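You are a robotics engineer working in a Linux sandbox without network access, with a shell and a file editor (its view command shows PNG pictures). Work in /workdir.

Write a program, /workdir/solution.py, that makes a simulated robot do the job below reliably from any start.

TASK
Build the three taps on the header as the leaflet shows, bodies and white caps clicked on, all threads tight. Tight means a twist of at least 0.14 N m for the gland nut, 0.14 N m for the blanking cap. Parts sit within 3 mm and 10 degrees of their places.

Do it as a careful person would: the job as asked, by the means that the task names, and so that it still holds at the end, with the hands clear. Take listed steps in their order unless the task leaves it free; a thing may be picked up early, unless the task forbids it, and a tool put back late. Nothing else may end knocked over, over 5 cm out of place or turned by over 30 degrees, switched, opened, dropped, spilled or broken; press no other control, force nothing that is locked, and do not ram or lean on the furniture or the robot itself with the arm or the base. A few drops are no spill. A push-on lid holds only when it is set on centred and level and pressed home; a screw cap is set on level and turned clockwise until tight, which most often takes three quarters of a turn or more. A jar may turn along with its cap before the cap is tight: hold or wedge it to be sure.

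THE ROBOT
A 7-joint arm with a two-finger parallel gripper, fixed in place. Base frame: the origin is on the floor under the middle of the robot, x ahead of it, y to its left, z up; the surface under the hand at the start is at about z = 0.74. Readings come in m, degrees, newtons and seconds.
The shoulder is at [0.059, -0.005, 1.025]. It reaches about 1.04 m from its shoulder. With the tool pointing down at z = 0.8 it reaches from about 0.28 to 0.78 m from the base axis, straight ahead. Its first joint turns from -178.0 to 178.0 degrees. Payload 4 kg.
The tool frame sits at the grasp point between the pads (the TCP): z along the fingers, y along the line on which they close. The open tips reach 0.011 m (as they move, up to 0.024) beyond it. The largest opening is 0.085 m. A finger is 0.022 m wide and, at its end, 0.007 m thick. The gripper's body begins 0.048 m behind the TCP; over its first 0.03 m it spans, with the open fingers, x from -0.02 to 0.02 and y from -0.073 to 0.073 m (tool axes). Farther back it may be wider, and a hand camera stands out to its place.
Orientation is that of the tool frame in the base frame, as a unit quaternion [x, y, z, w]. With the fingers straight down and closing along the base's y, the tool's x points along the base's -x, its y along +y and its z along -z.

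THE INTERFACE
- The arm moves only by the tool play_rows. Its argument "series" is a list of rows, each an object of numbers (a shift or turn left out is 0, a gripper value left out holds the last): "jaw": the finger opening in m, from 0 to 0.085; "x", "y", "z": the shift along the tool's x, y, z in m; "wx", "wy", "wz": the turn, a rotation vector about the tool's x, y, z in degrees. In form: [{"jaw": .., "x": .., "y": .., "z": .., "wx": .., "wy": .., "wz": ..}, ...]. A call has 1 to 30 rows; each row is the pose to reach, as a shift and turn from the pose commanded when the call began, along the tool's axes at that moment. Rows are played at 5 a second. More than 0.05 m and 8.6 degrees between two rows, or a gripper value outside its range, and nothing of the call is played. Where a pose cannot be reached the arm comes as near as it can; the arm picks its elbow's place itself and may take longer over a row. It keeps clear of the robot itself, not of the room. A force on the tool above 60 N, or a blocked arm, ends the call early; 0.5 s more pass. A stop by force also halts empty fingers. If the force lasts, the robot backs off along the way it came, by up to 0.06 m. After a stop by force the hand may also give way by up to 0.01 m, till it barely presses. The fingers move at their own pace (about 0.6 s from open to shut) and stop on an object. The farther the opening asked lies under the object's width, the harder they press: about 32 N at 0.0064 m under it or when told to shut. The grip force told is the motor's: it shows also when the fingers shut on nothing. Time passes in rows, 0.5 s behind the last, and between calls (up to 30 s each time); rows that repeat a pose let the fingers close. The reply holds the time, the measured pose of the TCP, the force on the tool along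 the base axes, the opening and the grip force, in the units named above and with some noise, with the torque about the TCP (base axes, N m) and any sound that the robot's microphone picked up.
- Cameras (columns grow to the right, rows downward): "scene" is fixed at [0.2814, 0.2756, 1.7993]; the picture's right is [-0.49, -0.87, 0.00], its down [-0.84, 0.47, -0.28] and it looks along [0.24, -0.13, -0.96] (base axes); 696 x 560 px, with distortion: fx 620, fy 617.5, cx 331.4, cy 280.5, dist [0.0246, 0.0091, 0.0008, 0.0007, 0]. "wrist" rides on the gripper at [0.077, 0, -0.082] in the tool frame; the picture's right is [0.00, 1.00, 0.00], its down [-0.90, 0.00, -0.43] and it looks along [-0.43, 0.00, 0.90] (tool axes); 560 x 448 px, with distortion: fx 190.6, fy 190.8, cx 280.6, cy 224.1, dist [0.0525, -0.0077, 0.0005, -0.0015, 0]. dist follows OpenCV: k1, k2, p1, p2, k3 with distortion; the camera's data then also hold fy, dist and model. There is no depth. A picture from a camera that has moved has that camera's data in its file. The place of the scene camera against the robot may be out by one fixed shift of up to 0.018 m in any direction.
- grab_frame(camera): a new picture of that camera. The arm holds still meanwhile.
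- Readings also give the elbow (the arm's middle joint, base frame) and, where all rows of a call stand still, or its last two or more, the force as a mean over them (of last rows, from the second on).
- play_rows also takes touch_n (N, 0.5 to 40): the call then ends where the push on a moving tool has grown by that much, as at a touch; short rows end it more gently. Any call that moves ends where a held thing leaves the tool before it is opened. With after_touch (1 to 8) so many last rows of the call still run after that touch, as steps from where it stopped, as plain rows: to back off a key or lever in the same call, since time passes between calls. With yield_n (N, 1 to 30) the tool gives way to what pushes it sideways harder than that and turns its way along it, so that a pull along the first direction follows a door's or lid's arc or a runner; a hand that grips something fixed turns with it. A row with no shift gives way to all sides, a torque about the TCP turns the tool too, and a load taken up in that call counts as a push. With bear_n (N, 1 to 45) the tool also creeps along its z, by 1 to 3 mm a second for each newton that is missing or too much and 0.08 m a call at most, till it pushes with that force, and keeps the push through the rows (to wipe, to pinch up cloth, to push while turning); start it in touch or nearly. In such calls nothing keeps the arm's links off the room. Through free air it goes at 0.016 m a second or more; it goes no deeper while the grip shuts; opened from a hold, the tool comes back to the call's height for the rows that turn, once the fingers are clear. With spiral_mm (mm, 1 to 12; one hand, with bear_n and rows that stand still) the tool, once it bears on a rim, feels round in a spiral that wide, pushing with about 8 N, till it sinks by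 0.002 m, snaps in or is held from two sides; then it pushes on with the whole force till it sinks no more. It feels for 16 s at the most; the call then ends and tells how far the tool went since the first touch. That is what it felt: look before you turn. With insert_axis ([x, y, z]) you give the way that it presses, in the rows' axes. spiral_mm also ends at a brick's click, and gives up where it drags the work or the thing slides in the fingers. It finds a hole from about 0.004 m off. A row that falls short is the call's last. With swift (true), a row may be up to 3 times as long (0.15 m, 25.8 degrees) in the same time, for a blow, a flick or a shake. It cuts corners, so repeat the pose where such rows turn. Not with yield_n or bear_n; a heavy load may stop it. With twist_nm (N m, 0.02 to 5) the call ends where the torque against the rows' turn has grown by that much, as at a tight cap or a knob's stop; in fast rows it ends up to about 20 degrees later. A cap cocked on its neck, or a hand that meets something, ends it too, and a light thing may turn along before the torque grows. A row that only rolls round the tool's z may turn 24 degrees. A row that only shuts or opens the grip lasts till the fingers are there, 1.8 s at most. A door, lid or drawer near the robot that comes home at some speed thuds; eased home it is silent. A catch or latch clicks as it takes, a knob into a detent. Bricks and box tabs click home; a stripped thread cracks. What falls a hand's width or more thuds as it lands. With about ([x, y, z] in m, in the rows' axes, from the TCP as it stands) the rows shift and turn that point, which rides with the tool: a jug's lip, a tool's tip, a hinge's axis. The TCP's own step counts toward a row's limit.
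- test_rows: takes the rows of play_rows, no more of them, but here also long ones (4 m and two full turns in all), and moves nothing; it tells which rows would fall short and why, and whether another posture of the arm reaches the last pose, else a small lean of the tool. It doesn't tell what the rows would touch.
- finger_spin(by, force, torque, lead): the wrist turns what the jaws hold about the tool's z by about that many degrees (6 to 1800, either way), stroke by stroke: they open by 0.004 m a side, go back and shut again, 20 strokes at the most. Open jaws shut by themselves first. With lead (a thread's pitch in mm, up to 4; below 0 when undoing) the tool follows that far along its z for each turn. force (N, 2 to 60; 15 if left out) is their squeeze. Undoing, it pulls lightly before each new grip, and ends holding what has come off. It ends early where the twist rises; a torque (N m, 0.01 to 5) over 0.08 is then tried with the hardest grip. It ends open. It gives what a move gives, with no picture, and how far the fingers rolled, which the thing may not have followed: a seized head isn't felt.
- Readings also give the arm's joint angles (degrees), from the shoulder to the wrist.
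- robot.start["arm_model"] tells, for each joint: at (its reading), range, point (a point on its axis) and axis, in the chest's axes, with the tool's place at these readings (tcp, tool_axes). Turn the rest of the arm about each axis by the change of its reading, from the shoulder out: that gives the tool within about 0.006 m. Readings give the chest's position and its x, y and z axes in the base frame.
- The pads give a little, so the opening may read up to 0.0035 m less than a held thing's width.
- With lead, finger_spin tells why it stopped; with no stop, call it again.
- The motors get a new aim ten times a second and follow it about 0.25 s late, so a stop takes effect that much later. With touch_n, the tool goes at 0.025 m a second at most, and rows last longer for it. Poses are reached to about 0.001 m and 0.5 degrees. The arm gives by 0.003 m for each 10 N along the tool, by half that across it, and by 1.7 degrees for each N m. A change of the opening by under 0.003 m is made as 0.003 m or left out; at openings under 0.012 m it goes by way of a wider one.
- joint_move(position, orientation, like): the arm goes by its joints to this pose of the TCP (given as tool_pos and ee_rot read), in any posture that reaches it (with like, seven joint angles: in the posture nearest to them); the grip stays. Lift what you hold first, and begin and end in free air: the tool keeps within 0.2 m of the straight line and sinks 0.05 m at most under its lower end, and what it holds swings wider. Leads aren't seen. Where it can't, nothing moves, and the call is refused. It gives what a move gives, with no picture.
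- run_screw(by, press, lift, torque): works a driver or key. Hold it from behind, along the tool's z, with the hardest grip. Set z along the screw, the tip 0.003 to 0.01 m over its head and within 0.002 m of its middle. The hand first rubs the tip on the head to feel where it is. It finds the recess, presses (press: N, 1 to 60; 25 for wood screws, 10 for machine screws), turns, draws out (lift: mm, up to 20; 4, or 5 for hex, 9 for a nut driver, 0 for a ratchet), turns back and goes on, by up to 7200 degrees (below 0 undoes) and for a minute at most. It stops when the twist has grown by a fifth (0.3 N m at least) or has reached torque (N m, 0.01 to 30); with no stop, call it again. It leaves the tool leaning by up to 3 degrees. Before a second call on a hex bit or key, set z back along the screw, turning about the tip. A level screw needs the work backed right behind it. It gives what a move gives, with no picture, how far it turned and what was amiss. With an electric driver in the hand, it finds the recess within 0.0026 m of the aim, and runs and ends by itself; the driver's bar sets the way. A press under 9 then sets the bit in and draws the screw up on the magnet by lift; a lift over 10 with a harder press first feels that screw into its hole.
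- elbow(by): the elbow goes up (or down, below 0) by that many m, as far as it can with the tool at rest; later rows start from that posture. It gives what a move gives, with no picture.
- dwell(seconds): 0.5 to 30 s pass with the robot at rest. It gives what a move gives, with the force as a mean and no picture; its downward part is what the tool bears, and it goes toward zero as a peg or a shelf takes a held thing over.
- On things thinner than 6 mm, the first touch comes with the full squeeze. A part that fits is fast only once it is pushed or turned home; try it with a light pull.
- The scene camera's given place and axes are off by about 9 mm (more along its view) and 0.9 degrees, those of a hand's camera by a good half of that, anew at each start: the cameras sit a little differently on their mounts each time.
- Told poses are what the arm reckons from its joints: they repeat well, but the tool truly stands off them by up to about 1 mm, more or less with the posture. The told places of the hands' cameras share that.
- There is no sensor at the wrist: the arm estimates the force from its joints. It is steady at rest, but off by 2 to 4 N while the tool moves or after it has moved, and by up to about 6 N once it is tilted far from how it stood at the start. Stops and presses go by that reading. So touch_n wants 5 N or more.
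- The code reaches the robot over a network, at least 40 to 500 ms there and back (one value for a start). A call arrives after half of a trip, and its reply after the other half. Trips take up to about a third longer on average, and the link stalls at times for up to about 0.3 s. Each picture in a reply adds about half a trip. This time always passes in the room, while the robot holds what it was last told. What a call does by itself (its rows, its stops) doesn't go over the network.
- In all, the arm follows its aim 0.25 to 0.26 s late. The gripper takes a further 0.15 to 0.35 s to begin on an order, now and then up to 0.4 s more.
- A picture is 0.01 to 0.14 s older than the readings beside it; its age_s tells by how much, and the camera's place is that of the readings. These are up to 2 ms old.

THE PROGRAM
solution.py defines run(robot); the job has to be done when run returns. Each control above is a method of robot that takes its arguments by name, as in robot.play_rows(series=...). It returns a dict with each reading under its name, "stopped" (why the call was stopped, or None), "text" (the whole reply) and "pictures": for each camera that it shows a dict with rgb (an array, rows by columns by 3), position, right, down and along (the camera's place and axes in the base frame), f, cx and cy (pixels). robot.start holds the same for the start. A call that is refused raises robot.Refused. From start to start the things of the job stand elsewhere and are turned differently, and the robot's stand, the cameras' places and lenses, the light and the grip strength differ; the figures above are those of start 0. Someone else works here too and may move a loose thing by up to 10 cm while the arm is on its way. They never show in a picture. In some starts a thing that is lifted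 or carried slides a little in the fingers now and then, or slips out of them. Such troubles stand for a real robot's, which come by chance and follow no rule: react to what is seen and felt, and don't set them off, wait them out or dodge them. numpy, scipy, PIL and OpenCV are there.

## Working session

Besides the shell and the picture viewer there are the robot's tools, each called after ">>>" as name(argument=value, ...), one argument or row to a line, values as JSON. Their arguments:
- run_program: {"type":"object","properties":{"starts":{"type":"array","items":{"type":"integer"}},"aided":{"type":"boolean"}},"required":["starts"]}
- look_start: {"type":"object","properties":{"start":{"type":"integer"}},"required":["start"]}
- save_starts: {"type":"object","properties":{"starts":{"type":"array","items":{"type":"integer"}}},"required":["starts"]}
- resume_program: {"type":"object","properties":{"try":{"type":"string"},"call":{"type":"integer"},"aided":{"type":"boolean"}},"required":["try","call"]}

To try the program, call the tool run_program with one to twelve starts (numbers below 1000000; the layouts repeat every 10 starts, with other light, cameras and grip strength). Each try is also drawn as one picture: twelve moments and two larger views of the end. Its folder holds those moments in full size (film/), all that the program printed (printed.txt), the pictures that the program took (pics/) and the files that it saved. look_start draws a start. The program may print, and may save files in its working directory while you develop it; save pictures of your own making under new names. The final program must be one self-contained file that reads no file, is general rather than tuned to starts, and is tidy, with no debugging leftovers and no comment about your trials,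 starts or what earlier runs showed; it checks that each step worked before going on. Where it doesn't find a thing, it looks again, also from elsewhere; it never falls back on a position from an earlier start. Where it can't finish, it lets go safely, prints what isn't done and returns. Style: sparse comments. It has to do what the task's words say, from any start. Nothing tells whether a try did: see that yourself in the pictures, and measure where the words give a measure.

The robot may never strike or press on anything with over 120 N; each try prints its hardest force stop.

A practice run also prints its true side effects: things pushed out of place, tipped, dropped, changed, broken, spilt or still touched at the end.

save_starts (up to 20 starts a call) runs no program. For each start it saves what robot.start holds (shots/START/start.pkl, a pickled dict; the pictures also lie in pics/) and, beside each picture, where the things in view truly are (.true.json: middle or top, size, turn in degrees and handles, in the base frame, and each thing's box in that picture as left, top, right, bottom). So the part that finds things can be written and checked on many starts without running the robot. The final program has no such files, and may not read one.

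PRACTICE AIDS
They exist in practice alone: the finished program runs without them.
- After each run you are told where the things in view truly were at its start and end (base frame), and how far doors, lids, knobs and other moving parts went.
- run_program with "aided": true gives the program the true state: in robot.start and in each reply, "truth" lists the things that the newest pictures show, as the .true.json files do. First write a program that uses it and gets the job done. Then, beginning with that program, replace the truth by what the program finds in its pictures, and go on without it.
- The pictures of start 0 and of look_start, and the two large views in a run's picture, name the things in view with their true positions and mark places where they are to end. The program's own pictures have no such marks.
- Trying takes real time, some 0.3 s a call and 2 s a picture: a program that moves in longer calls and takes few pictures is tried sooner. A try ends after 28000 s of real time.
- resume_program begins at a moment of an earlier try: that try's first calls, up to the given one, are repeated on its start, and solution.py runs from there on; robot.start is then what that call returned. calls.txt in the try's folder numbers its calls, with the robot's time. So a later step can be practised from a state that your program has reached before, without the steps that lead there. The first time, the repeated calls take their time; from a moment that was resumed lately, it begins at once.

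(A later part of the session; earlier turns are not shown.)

```bash
cd /workdir; wc -l src/*; cat src/build; cat src/a_vision.py
```

```text
  497 src/a_vision.py
  155 src/b_arm.py
    3 src/build
  528 src/c_job.py
   64 src/z_dev.py
 1247 total
#!/bin/sh
cd /workdir/src
cat a_vision.py b_arm.py c_job.py z_dev.py "$@" | grep -v '# DEV$' > ../solution.py; python -m py_compile ../solution.py
"""Builds the three taps on the header. Lengths are in mm and angles in degrees."""
from dataclasses import dataclass
from functools import cached_property

import cv2
import numpy as np
from numpy.linalg import inv, norm
from scipy.spatial.transform import Rotation

TABLE = 740.0
BENCH = np.array([[330.0, -660.0], [880.0, 740.0]])


class Trouble(Exception):
    """A step did not work, and may be tried again."""


# ---------------------------------------------------------------- geometry

def frame(at=(0, 0, 0), yaw=0.0, pitch=0.0, roll=0.0):
    pose = np.eye(4)
    pose[:3, :3] = Rotation.from_euler('ZYX', [yaw, pitch, roll], degrees=True).as_matrix()
    pose[:3, 3] = at
    return pose


def hand(at, heading, lean=0.0, side=0.0):
    """Fingers down, camera towards the heading; with a lean the fingers point that way too."""
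    return frame(at, heading, -lean, 180 + side)


def nudge(six):
    pose = frame(six[:3])
    pose[:3, :3] = Rotation.from_rotvec(six[3:], degrees=True).as_matrix()
    return pose


def raised(pose, by):
    return frame((0, 0, by)) @ pose


def moved(pose, points):
    return np.asarray(points, float) @ pose[:3, :3].T + pose[:3, 3]


def unit(v):
    return v / (norm(v, axis=-1, keepdims=True) + 1e-12)


def bearing(v):
    return np.degrees(np.arctan2(v[1], v[0]))


def wrap(angle, period=360):
    return (angle + period / 2) % period - period / 2


def ring(radius, z, n=32):
    a = np.arange(n) * 2 * np.pi / n
    return np.c_[radius * np.cos(a), radius * np.sin(a), np.full(n, z)]


def oblong(x, y, z):
    return np.array([[-x, -y, z], [x, -y, z], [x, y, z], [-x, y, z]], float)


def drum(radius, low, high):
    return ring(radius, low), ring(radius, high)


def rod(radius, a, b):
    way = np.subtract(b, a)
    pose = frame(a, pitch=bearing(way[[2, 0]]))
    return tuple(moved(pose, loop) for loop in drum(radius, 0, norm(way)))


class Solid:
    """Convex blocks, each between two anticlockwise loops, flat marks on them, and pipes whose ends are no edges."""

    def __init__(self, blocks, marks=(), pipes=()):
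        self.blocks, self.marks, self.pipes = list(blocks), list(marks), list(pipes)
        self.planes, edges = [], []
        for index, (low, high) in enumerate(self.blocks + self.pipes):
            side = unit(np.cross(np.roll(low, -1, 0) - low, high - low))
            under, over = -self.normal(low), self.normal(high)
            normals = np.vstack([side, under, over])
            self.planes.append((normals, (normals * np.vstack([low, low[0], high[0]])).sum(1)))
            edges += zip(low, high, side, np.roll(side, 1, 0))
            if index < len(self.blocks):
                edges += zip(low, np.roll(low, -1, 0), side, [under] * len(low))
                edges += zip(high, np.roll(high, -1, 0), side, [over] * len(low))
        for loop in self.marks:
            up = [self.normal(loop)] * len(loop)
            edges += zip(loop, np.roll(loop, -1, 0), up, up)
        samples = []
        for a, b, left, right in edges:
            n = max(1, round(norm(b - a) / 1.5))
            samples += [(a + (b - a) * (i + 0.5) / n, unit(b - a), left, right) for i in range(n)]
        self.points, self.tangents, self.left, self.right = np.array(samples).transpose(1, 0, 2)
        bend = (self.left * self.right).sum(1)
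        self.smooth = (bend > 0.6) & (bend < 0.9999)

    @staticmethod
    def normal(loop):
        return unit(np.cross(loop, np.roll(loop, -1, 0)).sum(0))

    def joined(self, other, pose):
        pairs = (self.blocks, other.blocks), (self.marks, other.marks), (self.pipes, other.pipes)
        return Solid(*(own + [moved(pose, piece) for piece in new] for own, new in pairs))

    def hides(self, points, eye):
        hidden = np.zeros(len(points), bool)
        for normals, offsets in self.planes:
            rate = (eye - points) @ normals.T + 1e-9
            meet = (offsets - 0.1 - points @ normals.T) / rate
            hidden |= np.where(rate < 0, meet, 0).max(1, initial=0) < np.where(rate > 0, meet, 1).min(1)
        return hidden

    def outline(self, eye):
        """The edge points that show from the eye, and their tangents."""
        left = ((eye - self.points) * self.left).sum(1) > 0
        right = ((eye - self.points) * self.right).sum(1) > 0
        shown = np.flatnonzero(np.where(self.smooth, left != right, left | right))
        shown = shown[~self.hides(self.points[shown], eye)]
        return self.points[shown], self.tangents[shown]


# ---------------------------------------------------------------- the parts

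@dataclass(frozen=True, eq=False)
class Kind:
    name: str
    solid: Solid
    height: float
    width: float  # where it is gripped
    tips: float  # height of the fingertips over its foot
    period: float  # turn after which it looks the same; 0 if round
    hue: float | None
    rings: tuple  # radii of the round edges of its top
    skin: np.ndarray  # points that show its colour


def handle_kind(colour, hue):
    wing = [(8.5, -4.6), (22.5, -3.2), (24.3, -2.2), (25, 0), (24.3, 2.2), (22.5, 3.2), (8.5, 4.6)]
    wings = np.c_[np.vstack([wing, np.negative(wing)]), np.zeros(14)]
    solid = Solid([(oblong(8.5, 8.5, 0), oblong(8.5, 8.5, 14)), (wings, wings + (0, 0, 13.5))],
                  [oblong(3.1, 3.1, 14)])
    skin = np.array([(s * x, 0, 13) for s in (-1, 1) for x in range(6, 23, 2)])
    return Kind(colour + ' handle', solid, 14, 17, 3, 180, hue, (), skin)


SEAL = Kind('seal', Solid([drum(18, 0, 8)], [ring(12.9, 8)]), 8, 11, 4, 0, 142, (18, 12.9), ring(15.5, 7))
SPOUT = [(0, 0, 28), (40, 0, 28.5), (46.5, 0, 25.5), (52.5, 0, 10)]
BODY = Kind('body', Solid([drum(17.5, 0, 37.5), drum(12.9, 37.5, 50)], [ring(7.6, 50)],
                          [rod(7.5, a, b) for a, b in zip(SPOUT, SPOUT[1:])]),
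            50, 27, 39, 360, None, (12.9, 7.6), ring(10.4, 50))
STEM = [drum(3.1, 30, 47), drum(2.5, 47, 57)]
SPINDLE = Kind('spindle', Solid([drum(6.9, 0, 30)], [], STEM),
               57, 5.5, 34.5, 90, 42, (), np.array([(0, 0, z) for z in range(18, 55, 2)]))
SOCKETED = Solid([], [ring(6.9, 30)], [drum(6.9, 13, 30), *STEM])
NUT = Kind('gland nut', Solid([drum(18.2, 0, 16)], [ring(4.4, 16)]),
           16, 36, 3, 0, None, (18.2, 4.4), ring(11, 16))
CAP = Kind('white cap', Solid([drum(8.5, 0, 12.3), (ring(8.5, 12.3), ring(6.5, 14))]),
           14, 17, 3, 0, None, (8.4,), ring(4, 14))
BLANK = Kind('blanking cap', Solid([drum(17.7, 0, 22)]), 22, 35.5, 10, 0, 44, (17.7,), ring(11, 22))
HANDLES = [handle_kind('red', 0), handle_kind('blue', 222), handle_kind('orange', 22)]

OUTLETS = np.array([(x, 0, 0) for x in (-76, 0, 76, 144)], float)
OUTLET_HEIGHT = 70
LABELS = OUTLETS[:3] + (0, -62, -59.5)
HEADER = Solid([tuple(loop + at for loop in drum(12.5, -24, -1)) for at in OUTLETS],
               [ring(7.75, 0) + at for at in OUTLETS] + [oblong(27.75, 8.8, 0) + at for at in LABELS])


# ---------------------------------------------------------------- seeing

def tip(opening):
    """How far the fingertips stand beyond the TCP."""
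    return 11 + 57.15 * (np.sqrt(1 - (opening / 114.3 - 0.103) ** 2) - 0.767)


class View:
    """A picture of the wrist camera, with the tool pose that it was taken at."""

    def __init__(self, picture, tool, opening, mount):
        rgb = cv2.GaussianBlur(picture['rgb'].astype(np.float32), (0, 0), 0.6)
        lit = rgb[rgb.sum(2) >= np.median(rgb.sum(2))] + 1
        self.rgb = rgb / np.median(lit / lit.mean(1, keepdims=True), 0)
        self.focal = np.array([picture['f'], picture.get('fy', picture['f'])])
        self.centre = np.array([picture['cx'], picture['cy']])
        self.dist = picture.get('dist', np.zeros(5))
        self.tool, self.opening, self.mount = tool, opening, mount
        self.mask = self.masked_for = None

    @property
    def camera(self):
        return self.tool @ self.mount

    def pixels(self, points, camera=None):
        local = moved(inv(self.camera if camera is None else camera), points)
        x, y = (local[..., i] / np.maximum(local[..., 2], 1) for i in (0, 1))
        k1, k2, p1, p2, k3 = self.dist
        r2 = np.minimum(x * x + y * y, 5)
        gain = 1 + r2 * (k1 + r2 * (k2 + r2 * k3)) + 2 * p1 * y.clip(-3, 3) + 2 * p2 * x.clip(-3, 3)
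        return np.stack([x * gain + p2 * r2, y * gain + p1 * r2], -1) * self.focal + self.centre

    @staticmethod
    def sample(image, uv, how=cv2.INTER_LINEAR):
        flat = uv.astype(np.float32).reshape(len(uv), -1, 2)
        return cv2.remap(image, flat, None, how).reshape(uv.shape[:-1] + image.shape[2:])

    def clear(self):
        """1 where the gripper does not hide the room."""
        if not np.array_equal(self.masked_for, self.mount):
            self.mask, self.masked_for = self.draw_mask(), self.mount.copy()
        return self.mask

    def draw_mask(self):
        y, z = self.opening / 2, tip(self.opening)
        pieces = ([(11.5, y - 0.5, z + 0.5), (11.5, y + 8, z + 0.5), (11.5, y - 0.5, z - 39), (11, y + 20, z - 39),
                   (9, y + 15, z - 5)],
                  [(20, y + 2, z - 38), (20, y + 14, z - 38), (14, y + 32, z - 44), (20, 3, -75), (20, 73, -70)],
                  [(20, -1, -46), (20, 80, -46), (60, -1, -70), (60, 80, -70)])
        mask = np.zeros(self.rgb.shape[:2], np.float32)
        mask[4:-4, 4:-4] = 1
        for piece in pieces:
            for side in (-1, 1):
                corners = np.vstack([np.multiply(piece, (s, side, 1)) for s in (-1, 1)])
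                cv2.fillConvexPoly(mask, cv2.convexHull(np.int32(self.pixels(corners, self.mount).round())), 0)
        return mask

    @cached_property
    def grain(self):
        return float(np.median(norm(self.rgb[:240, 2:] - self.rgb[:240, :-2], axis=2))) / 2

    @cached_property
    def edges(self):
        return edge_field(self.rgb, self.grain)

    def outline(self, solid, pose):
        """Edge points of the solid in its own frame, their pixels, and the edges' normals there."""
        points, tangents = solid.outline(moved(inv(pose), self.camera[:3, 3]))
        uv = self.pixels(moved(pose, points))
        along = unit(self.pixels(moved(pose, points + 0.1 * tangents)) - uv)
        shown = self.sample(self.clear(), uv) > 0.99
        return points[shown], uv[shown], along[shown, ::-1] * (-1, 1)

    def nearest_edges(self, uv, across, reach):
        steps = np.arange(-reach - 1, reach + 1.01, 0.25)
        line = uv[:, None] + across[:, None] * steps[:, None]
        along = across[:, None, ::-1] * (-1, 1)
        profile = sum(self.sample(self.rgb, line + k * along, cv2.INTER_CUBIC) for k in (-1, 0, 1)) / 3
        slope = norm(profile[:, 4:] - profile[:, :-4], axis=2)
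        before, here, after, steps = slope[:, :-2], slope[:, 1:-1], slope[:, 2:], steps[3:-3]
        merit = here * (here >= before) * (here > after) * np.exp(-0.5 * (steps / reach) ** 2)
        best = np.arange(len(uv)), merit.argmax(1)
        fine = 0.125 * (before - after)[best] / np.minimum((before + after - 2 * here)[best], -1e-6)
        weight = np.clip((merit[best] / self.grain - 1.5) / 5, 0, 1)
        return uv + across * (steps[best[1]] + fine.clip(-0.25, 0.25))[:, None], weight


def edge_field(rgb, grain):
    """Edge direction as a doubled angle, with a length near 1 on any edge that is clear of the grain."""
    gy, gx = np.gradient(rgb, axis=(0, 1))
    xx, yy, xy = (gx * gx).sum(2), (gy * gy).sum(2), (gx * gy).sum(2)
    power = xx + yy
    scale = (power + cv2.dilate(power, np.ones((3, 3)))) / 2 + (2 * grain + 0.02 * rgb.mean(2)) ** 2
    return np.dstack([xx - yy, 2 * xy]) / scale[..., None]


def hue_of(rgb):
    r, g, b = np.moveaxis(rgb, -1, 0)
    return np.degrees(np.arctan2(np.sqrt(3) * (g - b), 2 * r - g - b))


def colour_match(rgb, hue):
    vivid = np.clip((np.ptp(rgb, axis=-1) / (rgb.max(-1) + 20) - 0.15) / 0.2, 0, 1)
    if hue is None:
        return 1 - vivid ** 2
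    return vivid * np.exp(-(wrap(hue_of(rgb) - hue) / (12 if hue < 60 else 28)) ** 4)


def support(view, solid, pose):
    """How well the picture's edges bear out the solid at this pose, and on how many points."""
    _, uv, across = view.outline(solid, pose)
    if len(uv) < 10:
        return 0.0, 0
    doubled = np.c_[across[:, 0] ** 2 - across[:, 1] ** 2, 2 * across.prod(1)]
    return float((view.sample(view.edges, uv) * doubled).sum(1).mean()), len(uv)


def mean_support(views, solid, pose):
    values, counts = np.array([support(view, solid, pose) for view in views]).T
    return values @ counts / (counts.sum() + 1)


def adjust(matches, pose, slack, scale, about=None, mount_slack=None, x=None):
    """Robust least squares for a pose, and for the camera's mount if that has slack."""
    about = pose if about is None else about
    rest = inv(about) @ pose
    slack = np.r_[slack, [] if mount_slack is None else mount_slack]
    x = np.zeros(len(slack)) if x is None else x
    weights = np.concatenate([match[4] for match in matches])

    def misses(x):
        placed = about @ nudge(x[:6]) @ rest
        shift = nudge(x[6:]) if len(x) > 6 else np.eye(4)
        return np.concatenate([((view.pixels(moved(placed, points), view.camera @ shift) - uv) * across).sum(1)
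                               for view, points, uv, across, _ in matches])

    miss = misses(x)
    slopes = np.array([(misses(x + step) - miss) / 0.001 for step in 0.001 * np.eye(len(x))])
    for _ in range(6):
        weighted = slopes * weights / (1 + (miss / scale) ** 2)
        x = x - np.linalg.solve(weighted @ slopes.T + np.diag(slack ** -2.0), weighted @ miss + x / slack ** 2)
        miss = misses(x)
    return x


def edge_matches(views, solid, pose, reach):
    matches = []
    for view in views:
        points, uv, across = view.outline(solid, pose)
        if len(uv):
            found, weight = view.nearest_edges(uv, across, reach)
            matches.append((view, points, found, across, weight))
    return matches


def fit(views, solid, pose, slack, reaches=(4, 2.5, 1.5, 1.5), about=None):
    """Draws the solid onto the edges in the views; slack is its freedom along and about the axes of `about`."""
    about = pose if about is None else about
    x, fitted = None, pose
    for reach in reaches:
        matches = edge_matches(views, solid, fitted, reach)
        if matches:
            x = adjust(matches, pose, slack, reach / 3, about, x=x)
            fitted = about @ nudge(x) @ inv(about) @ pose
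    return fitted


def plane(low, high, z, step):
    x, y = np.meshgrid(np.arange(low[0], high[0], step), np.arange(low[1], high[1], step))
    return np.dstack([x, y, np.full(x.shape, z)])


def overlay(views, points, measure, margin):
    """Mean of measure(rgb, view) on a level grid over the views, the steep ones counting most."""
    total, weights = 0, 1e-3
    for view in views:
        uv = view.pixels(points)
        weight = cv2.erode(view.sample(view.clear(), uv), np.ones((margin, margin)))
        if weight.any():
            weight = weight * unit(view.camera[:3, 3] - points)[..., 2] ** 4
            total, weights = total + weight * measure(view.sample(view.rgb, uv), view), weights + weight
    return np.float32(total / weights + np.zeros(points.shape[:2]))


def ring_response(rgb, grain, radii):
    n = int(max(radii)) + 2
    y, x = np.mgrid[-n:n + 1, -n:n + 1]
    r2 = x * x + y * y + 1e-6
    bands = [np.exp(-((np.sqrt(r2) - radius) / 0.7) ** 2) for radius in radii]
    band = np.mean([b / b.sum() for b in bands], 0)
    field = edge_field(rgb, grain)
    return (cv2.filter2D(field[..., 0], -1, band * (x * x - y * y) / r2)
            + cv2.filter2D(field[..., 1], -1, band * 2 * x * y / r2))


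def peaks(response, spacing, count):
    rows, columns = np.nonzero((response == cv2.dilate(response, np.ones((spacing, spacing)))) & (response > 0.1))
    order = np.argsort(-response[rows, columns])[:count]
    return rows[order], columns[order]


def find_header(views):
    """A rough pose from the three labels and the four bores, and how well they match."""
    step = 2
    tops, plate = (plane(*BENCH, TABLE + OUTLET_HEIGHT + z, step) for z in (0, LABELS[0, 2]))
    bores = overlay(views, tops, lambda rgb, view: cv2.dilate(
        ring_response(rgb, view.grain, (7.75 / step, 12.5 / step)), np.ones((7, 7))), 21)
    clues = [(cv2.blur(bores, (5, 5)), at) for at in OUTLETS]
    for kind, at in zip(HANDLES, LABELS):
        clues.append((cv2.blur(overlay(views, plate, lambda rgb, _: colour_match(rgb, kind.hue), 21), (9, 9)), at))
    best = 0, np.eye(4)
    for yaw in range(-180, 180, 2):
        turn = frame(yaw=yaw)
        score = sum(np.roll(clue, -np.int32((moved(turn, at) / step).round())[1::-1], (0, 1)) for clue, at in clues)
        if score.max() / len(clues) > best[0]:
            best = score.max() / len(clues), frame(tops.reshape(-1, 3)[score.argmax()], yaw)
    return best


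def landmark_matches(views, header):
    """The bores and labels, each sought on its own near where it should show."""
    patch = plane((-55, -40), (56, 41), 0, 1)
    radius = norm(patch[26:-26, 41:-41], axis=2)
    bore = np.float32((radius < 12) - 1.8 * (radius < 7.75))
    label = np.pad(np.ones((17, 55), np.float32), 6)
    marks = [(at, bore, None) for at in OUTLETS] + [(at, label, kind.hue) for at, kind in zip(LABELS, HANDLES)]
    matches = []
    for view in views:
        clear = view.clear()
        for at, template, hue in marks:
            uv = view.pixels(moved(header, patch + at))
            rgb = view.sample(view.rgb, uv)
            image = rgb.mean(2) if hue is None else colour_match(rgb, hue)
            score = cv2.matchTemplate(np.float32(image), template, cv2.TM_CCOEFF_NORMED)
            _, top, _, (column, row) = cv2.minMaxLoc(score)
            rows, columns = template.shape
            if top > 0.6 and view.sample(clear, uv[row:row + rows, column:column + columns]).min() > 0:
                found = uv[row + rows // 2, column + columns // 2]
                matches.append((view, np.array([at, at]), found, np.eye(2), np.ones(2)))
    return matches


def calibrate(views, header, mount):
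    """Finds the header and corrects the camera's mount, which all views share, in place."""
    for reach in (12, 6, 3, 2, 1.5, 1.5, 1.5):
        matches = landmark_matches(views, header) if reach > 3 else edge_matches(views, HEADER, header, reach)
        if len(matches) < 3:
            raise Trouble('the header does not show')
        x = adjust(matches, header, (20, 20, 2, 0.001, 0.001, 5), reach / 3, mount_slack=(8, 8, 8, 1, 1, 1))
        header, mount[:] = header @ nudge(x[:6]), mount @ nudge(x[6:])
    return header


def skin_colours(views, kind, pose):
    for view in views:
        uv = view.pixels(moved(pose, kind.skin))
        shown = view.sample(view.clear(), uv) > 0.99
        if shown.mean() > 0.5:
            yield view, view.sample(view.rgb, uv[shown])


def likeness(views, kind, pose, solid=None):
    """0 to 1: how much the views look like this part at this pose, by its edges and its colour."""
    tints = [colour_match(rgb, kind.hue).mean() for _, rgb in skin_colours(views, kind, pose)]
    return mean_support(views, solid or standing(kind), pose) * min(1, 1.5 * np.mean(tints or 0))


def standing(kind):
    return SOCKETED if kind is SPINDLE else kind.solid


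def best_turn(views, solid, pose, turns):
    def evidence(turned):
        values, counts = np.array([support(view, solid, turned) for view in views]).T
        return (values - 0.1) @ counts

    return max((pose @ frame(yaw=turn) for turn in turns), key=evidence)


def settle(views, kind, pose, floors):
    """Fits a part that rests on one of these floors; its likeness and pose."""
    slack = 3, 3, 0.01, 0.01, 0.01, 5 if kind.period > 90 else 0.01
    poses = [fit(views, standing(kind), raised(pose, floor - pose[2, 3]), slack) for floor in floors]
    return max(((likeness(views, kind, pose), pose) for pose in poses), key=lambda found: found[0])


def locate(views, kind, at, floors):
    """The likeness and pose of a part that rests within a few mm of this place."""
    solid, at = standing(kind), np.r_[at[:2], floors[0] + 2]
    views = sorted(views, key=lambda view: norm(view.camera[:3, 3] - at))
    views = [view for view in views if support(view, solid, frame(at))[1]][:3]
    if not views:
        return 0.0, frame(at)
    pose, slack = frame(at), (5, 5, 2, 0.01, 0.01)
    if kind in HANDLES:
        starts = [fit(views, solid, frame(at, yaw), (*slack, 20)) for yaw in range(0, 180, 15)]
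        pose = max(starts, key=lambda start: mean_support(views, solid, start))
    if kind is BODY:
        pose = fit(views, solid, pose, (*slack, 0.01))
        if mean_support(views, solid, pose) > 0.15:
            pose = best_turn(views, solid, pose, range(0, 360, 3))
    return settle(views, kind, pose, floors)


def find(views, kind, floors, area=BENCH, count=8):
    """Standing parts of a kind, as (likeness, pose), the best first."""
    step = 1.25
    top = kind.skin[:, 2].mean()
    points = plane(*area, TABLE + 2 + top, step)

    def measure(rgb, view):
        if not kind.rings:
            return cv2.GaussianBlur(colour_match(rgb, kind.hue), (0, 0), (9 if kind in HANDLES else 4) / step)
        tint = cv2.GaussianBlur(colour_match(rgb, kind.hue), (0, 0), 0.7 * kind.rings[0] / step)
        tint = np.minimum(5 * tint, 1) if kind.hue else tint
        return tint * ring_response(rgb, view.grain, np.divide(kind.rings, step))

    places = points[peaks(overlay(views, points, measure, 15), 15, count)] - (0, 0, top)
    found = []
    for score, pose in sorted((locate(views, kind, at, floors) for at in places), key=lambda found: -found[0]):
        if all(norm(pose[:2, 3] - other[:2, 3]) > 15 for _, other in found):
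            found.append((score, pose))
    return found
```

```bash
cd /workdir; cat src/b_arm.py; cat src/z_dev.py
```

```text
from a_vision import *  # DEV


# ---------------------------------------------------------------- moving

class Arm:
    REACH = 728  # shoulder to wrist
    WRIST = 310  # wrist to TCP
    ROLL = 140  # usable turn of the last joint, either way

    def __init__(self, robot):
        self.robot = robot
        self.heard = ''
        self.read(robot.dwell(seconds=0.5))
        self.aim, self.unsure = self.pose, False
        self.shoulder = 1000 * np.add(self.reply['chest position'], (0.06, 0, 0))
        self.mount = frame((77, 0, -82), pitch=-25.475) @ frame(yaw=90)

    def read(self, reply):
        self.reply = reply
        self.pose = frame(1000 * np.array(reply['tool_pos']))
        self.pose[:3, :3] = Rotation.from_quat(reply['ee_rot']).as_matrix()
        self.opening = 1000 * reply['opening']
        self.heard += ' '.join(line for line in reply['text'].splitlines() if line.startswith('heard'))

    def play(self, poses, jaws=(), **limits):
        """Goes through the poses, setting the jaws at (index, opening); True if a limit ended the move."""
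        for first in range(0, len(poses), 30):
            rows, turn = [], np.zeros(3)
            for index, pose in enumerate(poses[first:first + 30], first):
                step = inv(self.aim) @ pose
                short = Rotation.from_matrix(step[:3, :3]).as_rotvec(degrees=True)
                turn = short if norm(short - turn) < 180 else short - 360 * unit(short)
                values = np.r_[step[:3, 3] / 1000, turn, [opening / 1000 for at, opening in jaws if at == index]]
                rows.append(dict(zip(('x', 'y', 'z', 'wx', 'wy', 'wz', 'jaw'), values.round(6).tolist())))
            self.read(self.robot.play_rows(series=rows, **limits))
            self.aim = pose
            why = self.reply['stopped']
            if not why and (norm((self.pose - pose)[:3, 3]) > 20 or norm((self.pose - pose)[:3, :3]) > 0.15):
                why = 'the arm fell short of its aim'
            if why:
                self.aim, self.unsure = self.pose, True
                if limits and 'asked' in why:
                    return True
                raise Trouble(why)
        return False

    def unwind(self):
        """Takes a plain posture, elbow up, well over the bench."""
        for at in ((480, 0, 1040), (400, 0, 1150), (560, 0, 1100)):
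            pose = hand(at, 0, 12)
            try:
                self.read(self.robot.joint_move(position=(pose[:3, 3] / 1000).tolist(), like=[0, 15, 0, 90, 0, 65, 0],
                                                orientation=Rotation.from_matrix(pose[:3, :3]).as_quat().tolist()))
            except self.robot.Refused:
                continue
            self.aim, self.unsure = self.pose, True
            return

    def azimuth(self, at):
        return bearing(at[:2] - self.shoulder[:2])

    def roll(self, pose):
        return wrap(bearing(pose[:, 0]) - self.azimuth(pose[:, 3]))

    def stretch(self, pose):
        return norm(pose[:3, 3] - self.WRIST * pose[:3, 2] - self.shoulder)

    def within_reach(self, pose):
        """The pose, leant outwards as far as it must be."""
        lean = Rotation.from_rotvec(0.5 * unit(np.cross(pose[:3, 2], pose[:3, 3] - self.shoulder)), degrees=True)
        pose = pose.copy()
        for _ in range(120):
            if self.stretch(pose) <= self.REACH:
                return pose
            pose[:3, :3] = lean.as_matrix() @ pose[:3, :3]
        raise Trouble('out of reach')

    def path(self, corners, pace):
        """Steps along straight legs, turning the way that keeps the last joint off its ends."""
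        states = []
        for pose in [self.aim, *corners]:
            angles = Rotation.from_matrix(pose[:3, :3] * (1, -1, -1)).as_euler('ZYX', degrees=True)
            roll = self.roll(pose)
            if not states:
                roll += 360 * round((self.reply['joint angles'][6] - roll) / 360)
            states.append(np.r_[pose[:3, 3], roll + self.azimuth(pose[:, 3]), -angles[1], angles[2]])
        poses = []
        for a, b in zip(states, states[1:]):
            n = int(max(norm((b - a)[:3]) / pace, norm((b - a)[3:]) / 7.5)) + 1
            while True:
                leg = [self.within_reach(hand(s[:3], *s[3:])) for s in np.linspace(a, b, n + 1)]
                turns = Rotation.from_matrix(np.array(leg)[:, :3, :3])
                if np.degrees((turns[:-1].inv() * turns[1:]).magnitude().max()) < 8:
                    break
                n += 1
            poses += leg[1:]
        return poses

    def move(self, *corners, pace=40, jaw=None):
        """Moves through free air and comes to rest, where the readings correct the reckoned aim."""
        for _ in range(3):
            poses = self.path(corners, pace)
            self.play(poses + poses[-1:] * 2, [] if jaw is None else [(0, jaw)])
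            miss = inv(self.aim) @ self.pose
            miss = np.r_[miss[:3, 3], Rotation.from_matrix(miss[:3, :3]).as_rotvec(degrees=True)]
            there = norm(miss) < 2
            self.aim = self.aim @ nudge(miss * (1 if self.unsure or not there else 0.35))
            self.unsure, corners = False, corners[-1:]
            if there:
                return
        raise Trouble('the arm fell short of its aim')

    def feel(self, pose, force=6, pace=4):
        """Moves until the tool meets something; True if it did."""
        return self.play(self.path([pose], pace), touch_n=force)

    def lift(self, by, pace=8):
        self.move(raised(self.aim, by), pace=pace)

    def jaw(self, opening):
        self.play([self.aim] * 2, [(0, opening)])

    def look(self):
        picture = self.robot.grab_frame(camera='wrist')['pictures']['wrist']
        return View(picture, self.pose, self.opening, self.mount)

    def effort(self, pose):
        """How awkward a pose is; infinite if the arm cannot take it."""
        stretch, roll = self.stretch(pose), abs(self.roll(pose))
        if stretch > self.REACH or roll > self.ROLL:
            return np.inf
        return max(0, stretch - 700) / 30 + max(0, roll - 110) / 30


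def crowding(tool, opening, obstacles, room=5):
    """Grows as obstacle points come nearer than `room` to the fingers, the hand or its camera."""
    y, z = opening / 2, tip(opening)
    boxes = np.array([[(-11, 0, z - 38), (11, y + 7.5, z)], [(-8, 0, z - 40), (8, y + 14, z - 8)],
                      [(-20, 0, z - 65), (20, y + 32, z - 39)], [(-20, 0, -80), (20, 70, -45)],
                      [(-45, 0, -200), (45, 70, -70)], [(0, 0, -110), (97, 25, -62)]])
    points = moved(inv(tool), obstacles)
    points[:, 1] = abs(points[:, 1])
    gap = np.maximum(boxes[:, :1] - points, points - boxes[:, 1:]).max(2).min(0)
    return np.sqrt((np.clip(1 - gap / room, 0, 1.1) ** 4).sum())


def cheapest(options, extra):
    """From (cost, option) pairs, the pair whose cost is least once extra(option) is added."""
    best = np.inf, None
    for cost, option in sorted(options, key=lambda pair: pair[0]):
        if cost >= best[0]:
            break
        best = min(best, (cost + extra(option), option), key=lambda pair: pair[0])
    return best


# ======== DEV ========
import pickle, traceback, time
np.set_printoptions(precision=1, suppress=True, linewidth=200)
LOG = []; NOTES = []; LAST = {}
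def six(T): return np.r_[T[:3, 3], Rotation.from_matrix(T[:3, :3]).as_rotvec(degrees=True)]
def brief(arm):
    o = arm.reply
    return f"t={o['clock']:.0f} #{len(LOG)} p={arm.pose[:3,3]} psi={bearing(arm.pose[:,0]):.0f} F={np.array(o.get('mean force', o['contact_force']))} Mz={o['moment'][2]} op={arm.opening:.1f} gf={o['grasp_force']}"
def true_near(at, name=''):
    T = [t for t in LAST.get('truth') or [] if (name.split()[-1:] == t['name'].split()[-1:] and ('blank' in name) == ('blank' in t['name'])) or not name]
    T = [t for t in T if norm(np.array(t['centre'][:2]) * 1000 - at[:2]) < 40]
    return ' '.join(f"TRUE{np.array(t['centre'])*1000} y{t['yaw']} t{t['tilt']}" for t in T)
def note(what, **k):
    g = k.get; job = g('job'); s = ''
    if what == 'calibrated':
        M0 = frame((77, 0, -82), pitch=-25.475) @ frame(yaw=90)
        d = np.array([six(inv(job.header) @ fit([v], HEADER, job.header, (3, 3, 3, .01, .01, 1), (2, 1.5))) for v in g('views')[:10]])
        s = f"header {six(job.header)} mount {six(inv(M0) @ job.arm.mount).round(2).tolist()} sup {mean_support(g('views')[:10], HEADER, job.header):.2f} spread {d.std(0)[:3].round(2).tolist()}"
        NOTES.append((what, len(LOG), dict(mount=job.arm.mount.copy(), header=job.header)))
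    elif what == 'stock': s = ' '.join(f"{p.kind.name[:3]}{p.score:.2f}({p.pose[0,3]:.0f},{p.pose[1,3]:.0f})" for p in job.loose)
    elif what == 'step': s = f"=========== {g('step')} t={g('arm').reply['clock']:.0f} #{len(LOG)}"
    elif what == 'sight': s = f"#{len(LOG)} " + ' '.join(f"{a:.2f}{p[:3,3]}" for a, p in g('found'))
    elif what == 'plan':
        T = g('part').pose @ inv(g('grip').pose)
        s = f"cost {g('cost'):.1f} psi {bearing(T[:,0]):.0f} lean {np.degrees(np.arcsin(T[2,0])):.0f} w {g('grip').width} crowd {crowding(T, g('grip').wide, g('obstacles')):.1f}"
        NOTES.append((what, len(LOG), dict(kind=g('part').kind.name, pose=g('part').pose, tool=T, obstacles=np.float32(g('obstacles')), wide=g('grip').wide)))
    elif what == 'pick':
        p = g('part'); s = f"#{len(LOG)} {g('score'):.2f} {six(p.pose)} {true_near(p.pose[:3,3], p.kind.name)}"
        NOTES.append((what, len(LOG), dict(kind=p.kind.name, pose=p.pose, n=len(g('views')))))
    elif what == 'hover':
        v = g('view'); e = g('expected'); A = frame(e[:3, 3], bearing(v.tool[:, 0])); held = g('poses')[g('best')]; hd = fit([v], job.built, job.header, (3, 3, 0.01, 0.01, 0.01, 1))
        s = f"#{len(LOG)} psi {bearing(v.tool[:,0]):.0f} dH {six(inv(job.header) @ hd)[[0,1,5]]} {mean_support([v], job.built, hd):.2f} dG {six(inv(A) @ held @ inv(e) @ A)} {np.round(g('scores'),2).tolist()} mid {moved(held,(0,0,g('kind').height/2))} {true_near(held[:3,3], g('kind').name)}"
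        NOTES.append((what, len(LOG), dict(kind=g('kind').name, pose=held, before=e, header=job.header, done=len(job.done))))
    elif what == 'inspect':
        st = g('step'); s = f"#{len(LOG)} {g('score'):.2f} gap {g('gap'):.1f} turn {g('turn'):.1f} {true_near(g('pose')[:3,3], st.kind.name)}"
        NOTES.append((what, len(LOG), dict(kind=st.kind.name, pose=g('pose'), header=job.header, done=len(job.done))))
    elif what == 'header':
        s = f"#{len(LOG)} {six(g('header'))} d {six(inv(job.header) @ g('header'))[[0,1,5]]} {mean_support(g('views'), job.built, g('header')):.2f}"
        NOTES.append((what, len(LOG), dict(header=g('header'), done=len(job.done))))
    elif what == 'trouble': s = brief(job.arm) + ' ' + job.arm.heard
    else:
        s = ' '.join(brief(v) + ' ' + v.heard[-12:] * (what == 'click') if n == 'arm' else f"off {(g('arm').pose - v)[:2,3]}" if n == 'tool' else f'{n}={v:.2f}' if isinstance(v, float) else f'{n}={v}' for n, v in k.items())
    print(' ', what, s)
class Proxy:
    def __init__(s, r): s.r = r; s.start = r.start; s.Refused = r.Refused
    def __getattr__(s, n):
        def f(**k):
            o = getattr(s.r, n)(**k)
            if n == 'grab_frame': LAST['truth'] = o.get('truth')
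            e = dict(o); e['pictures'] = {c: {**p, 'rgb': cv2.imencode('.png', p['rgb'], [cv2.IMWRITE_PNG_COMPRESSION, 1])[1]} for c, p in (o.get('pictures') or {}).items()}
            LOG.append((n, k, e))
            h = [l for l in o['text'].splitlines() if l.startswith('heard')]
            if o.get('stopped') and 'asked' not in o['stopped']: print('    #', len(LOG), 'STOP', o['stopped'])
            if h: print('    #', len(LOG), h)
            return {a: b for a, b in o.items() if a != 'truth'}
        return f
_run = run
def run(robot):
    try: _run(Proxy(robot))
    except Exception: print(traceback.format_exc())
    finally:
        pickle.dump((LOG, NOTES), open('log.pkl', 'wb')); print('\n' * 2500)
```

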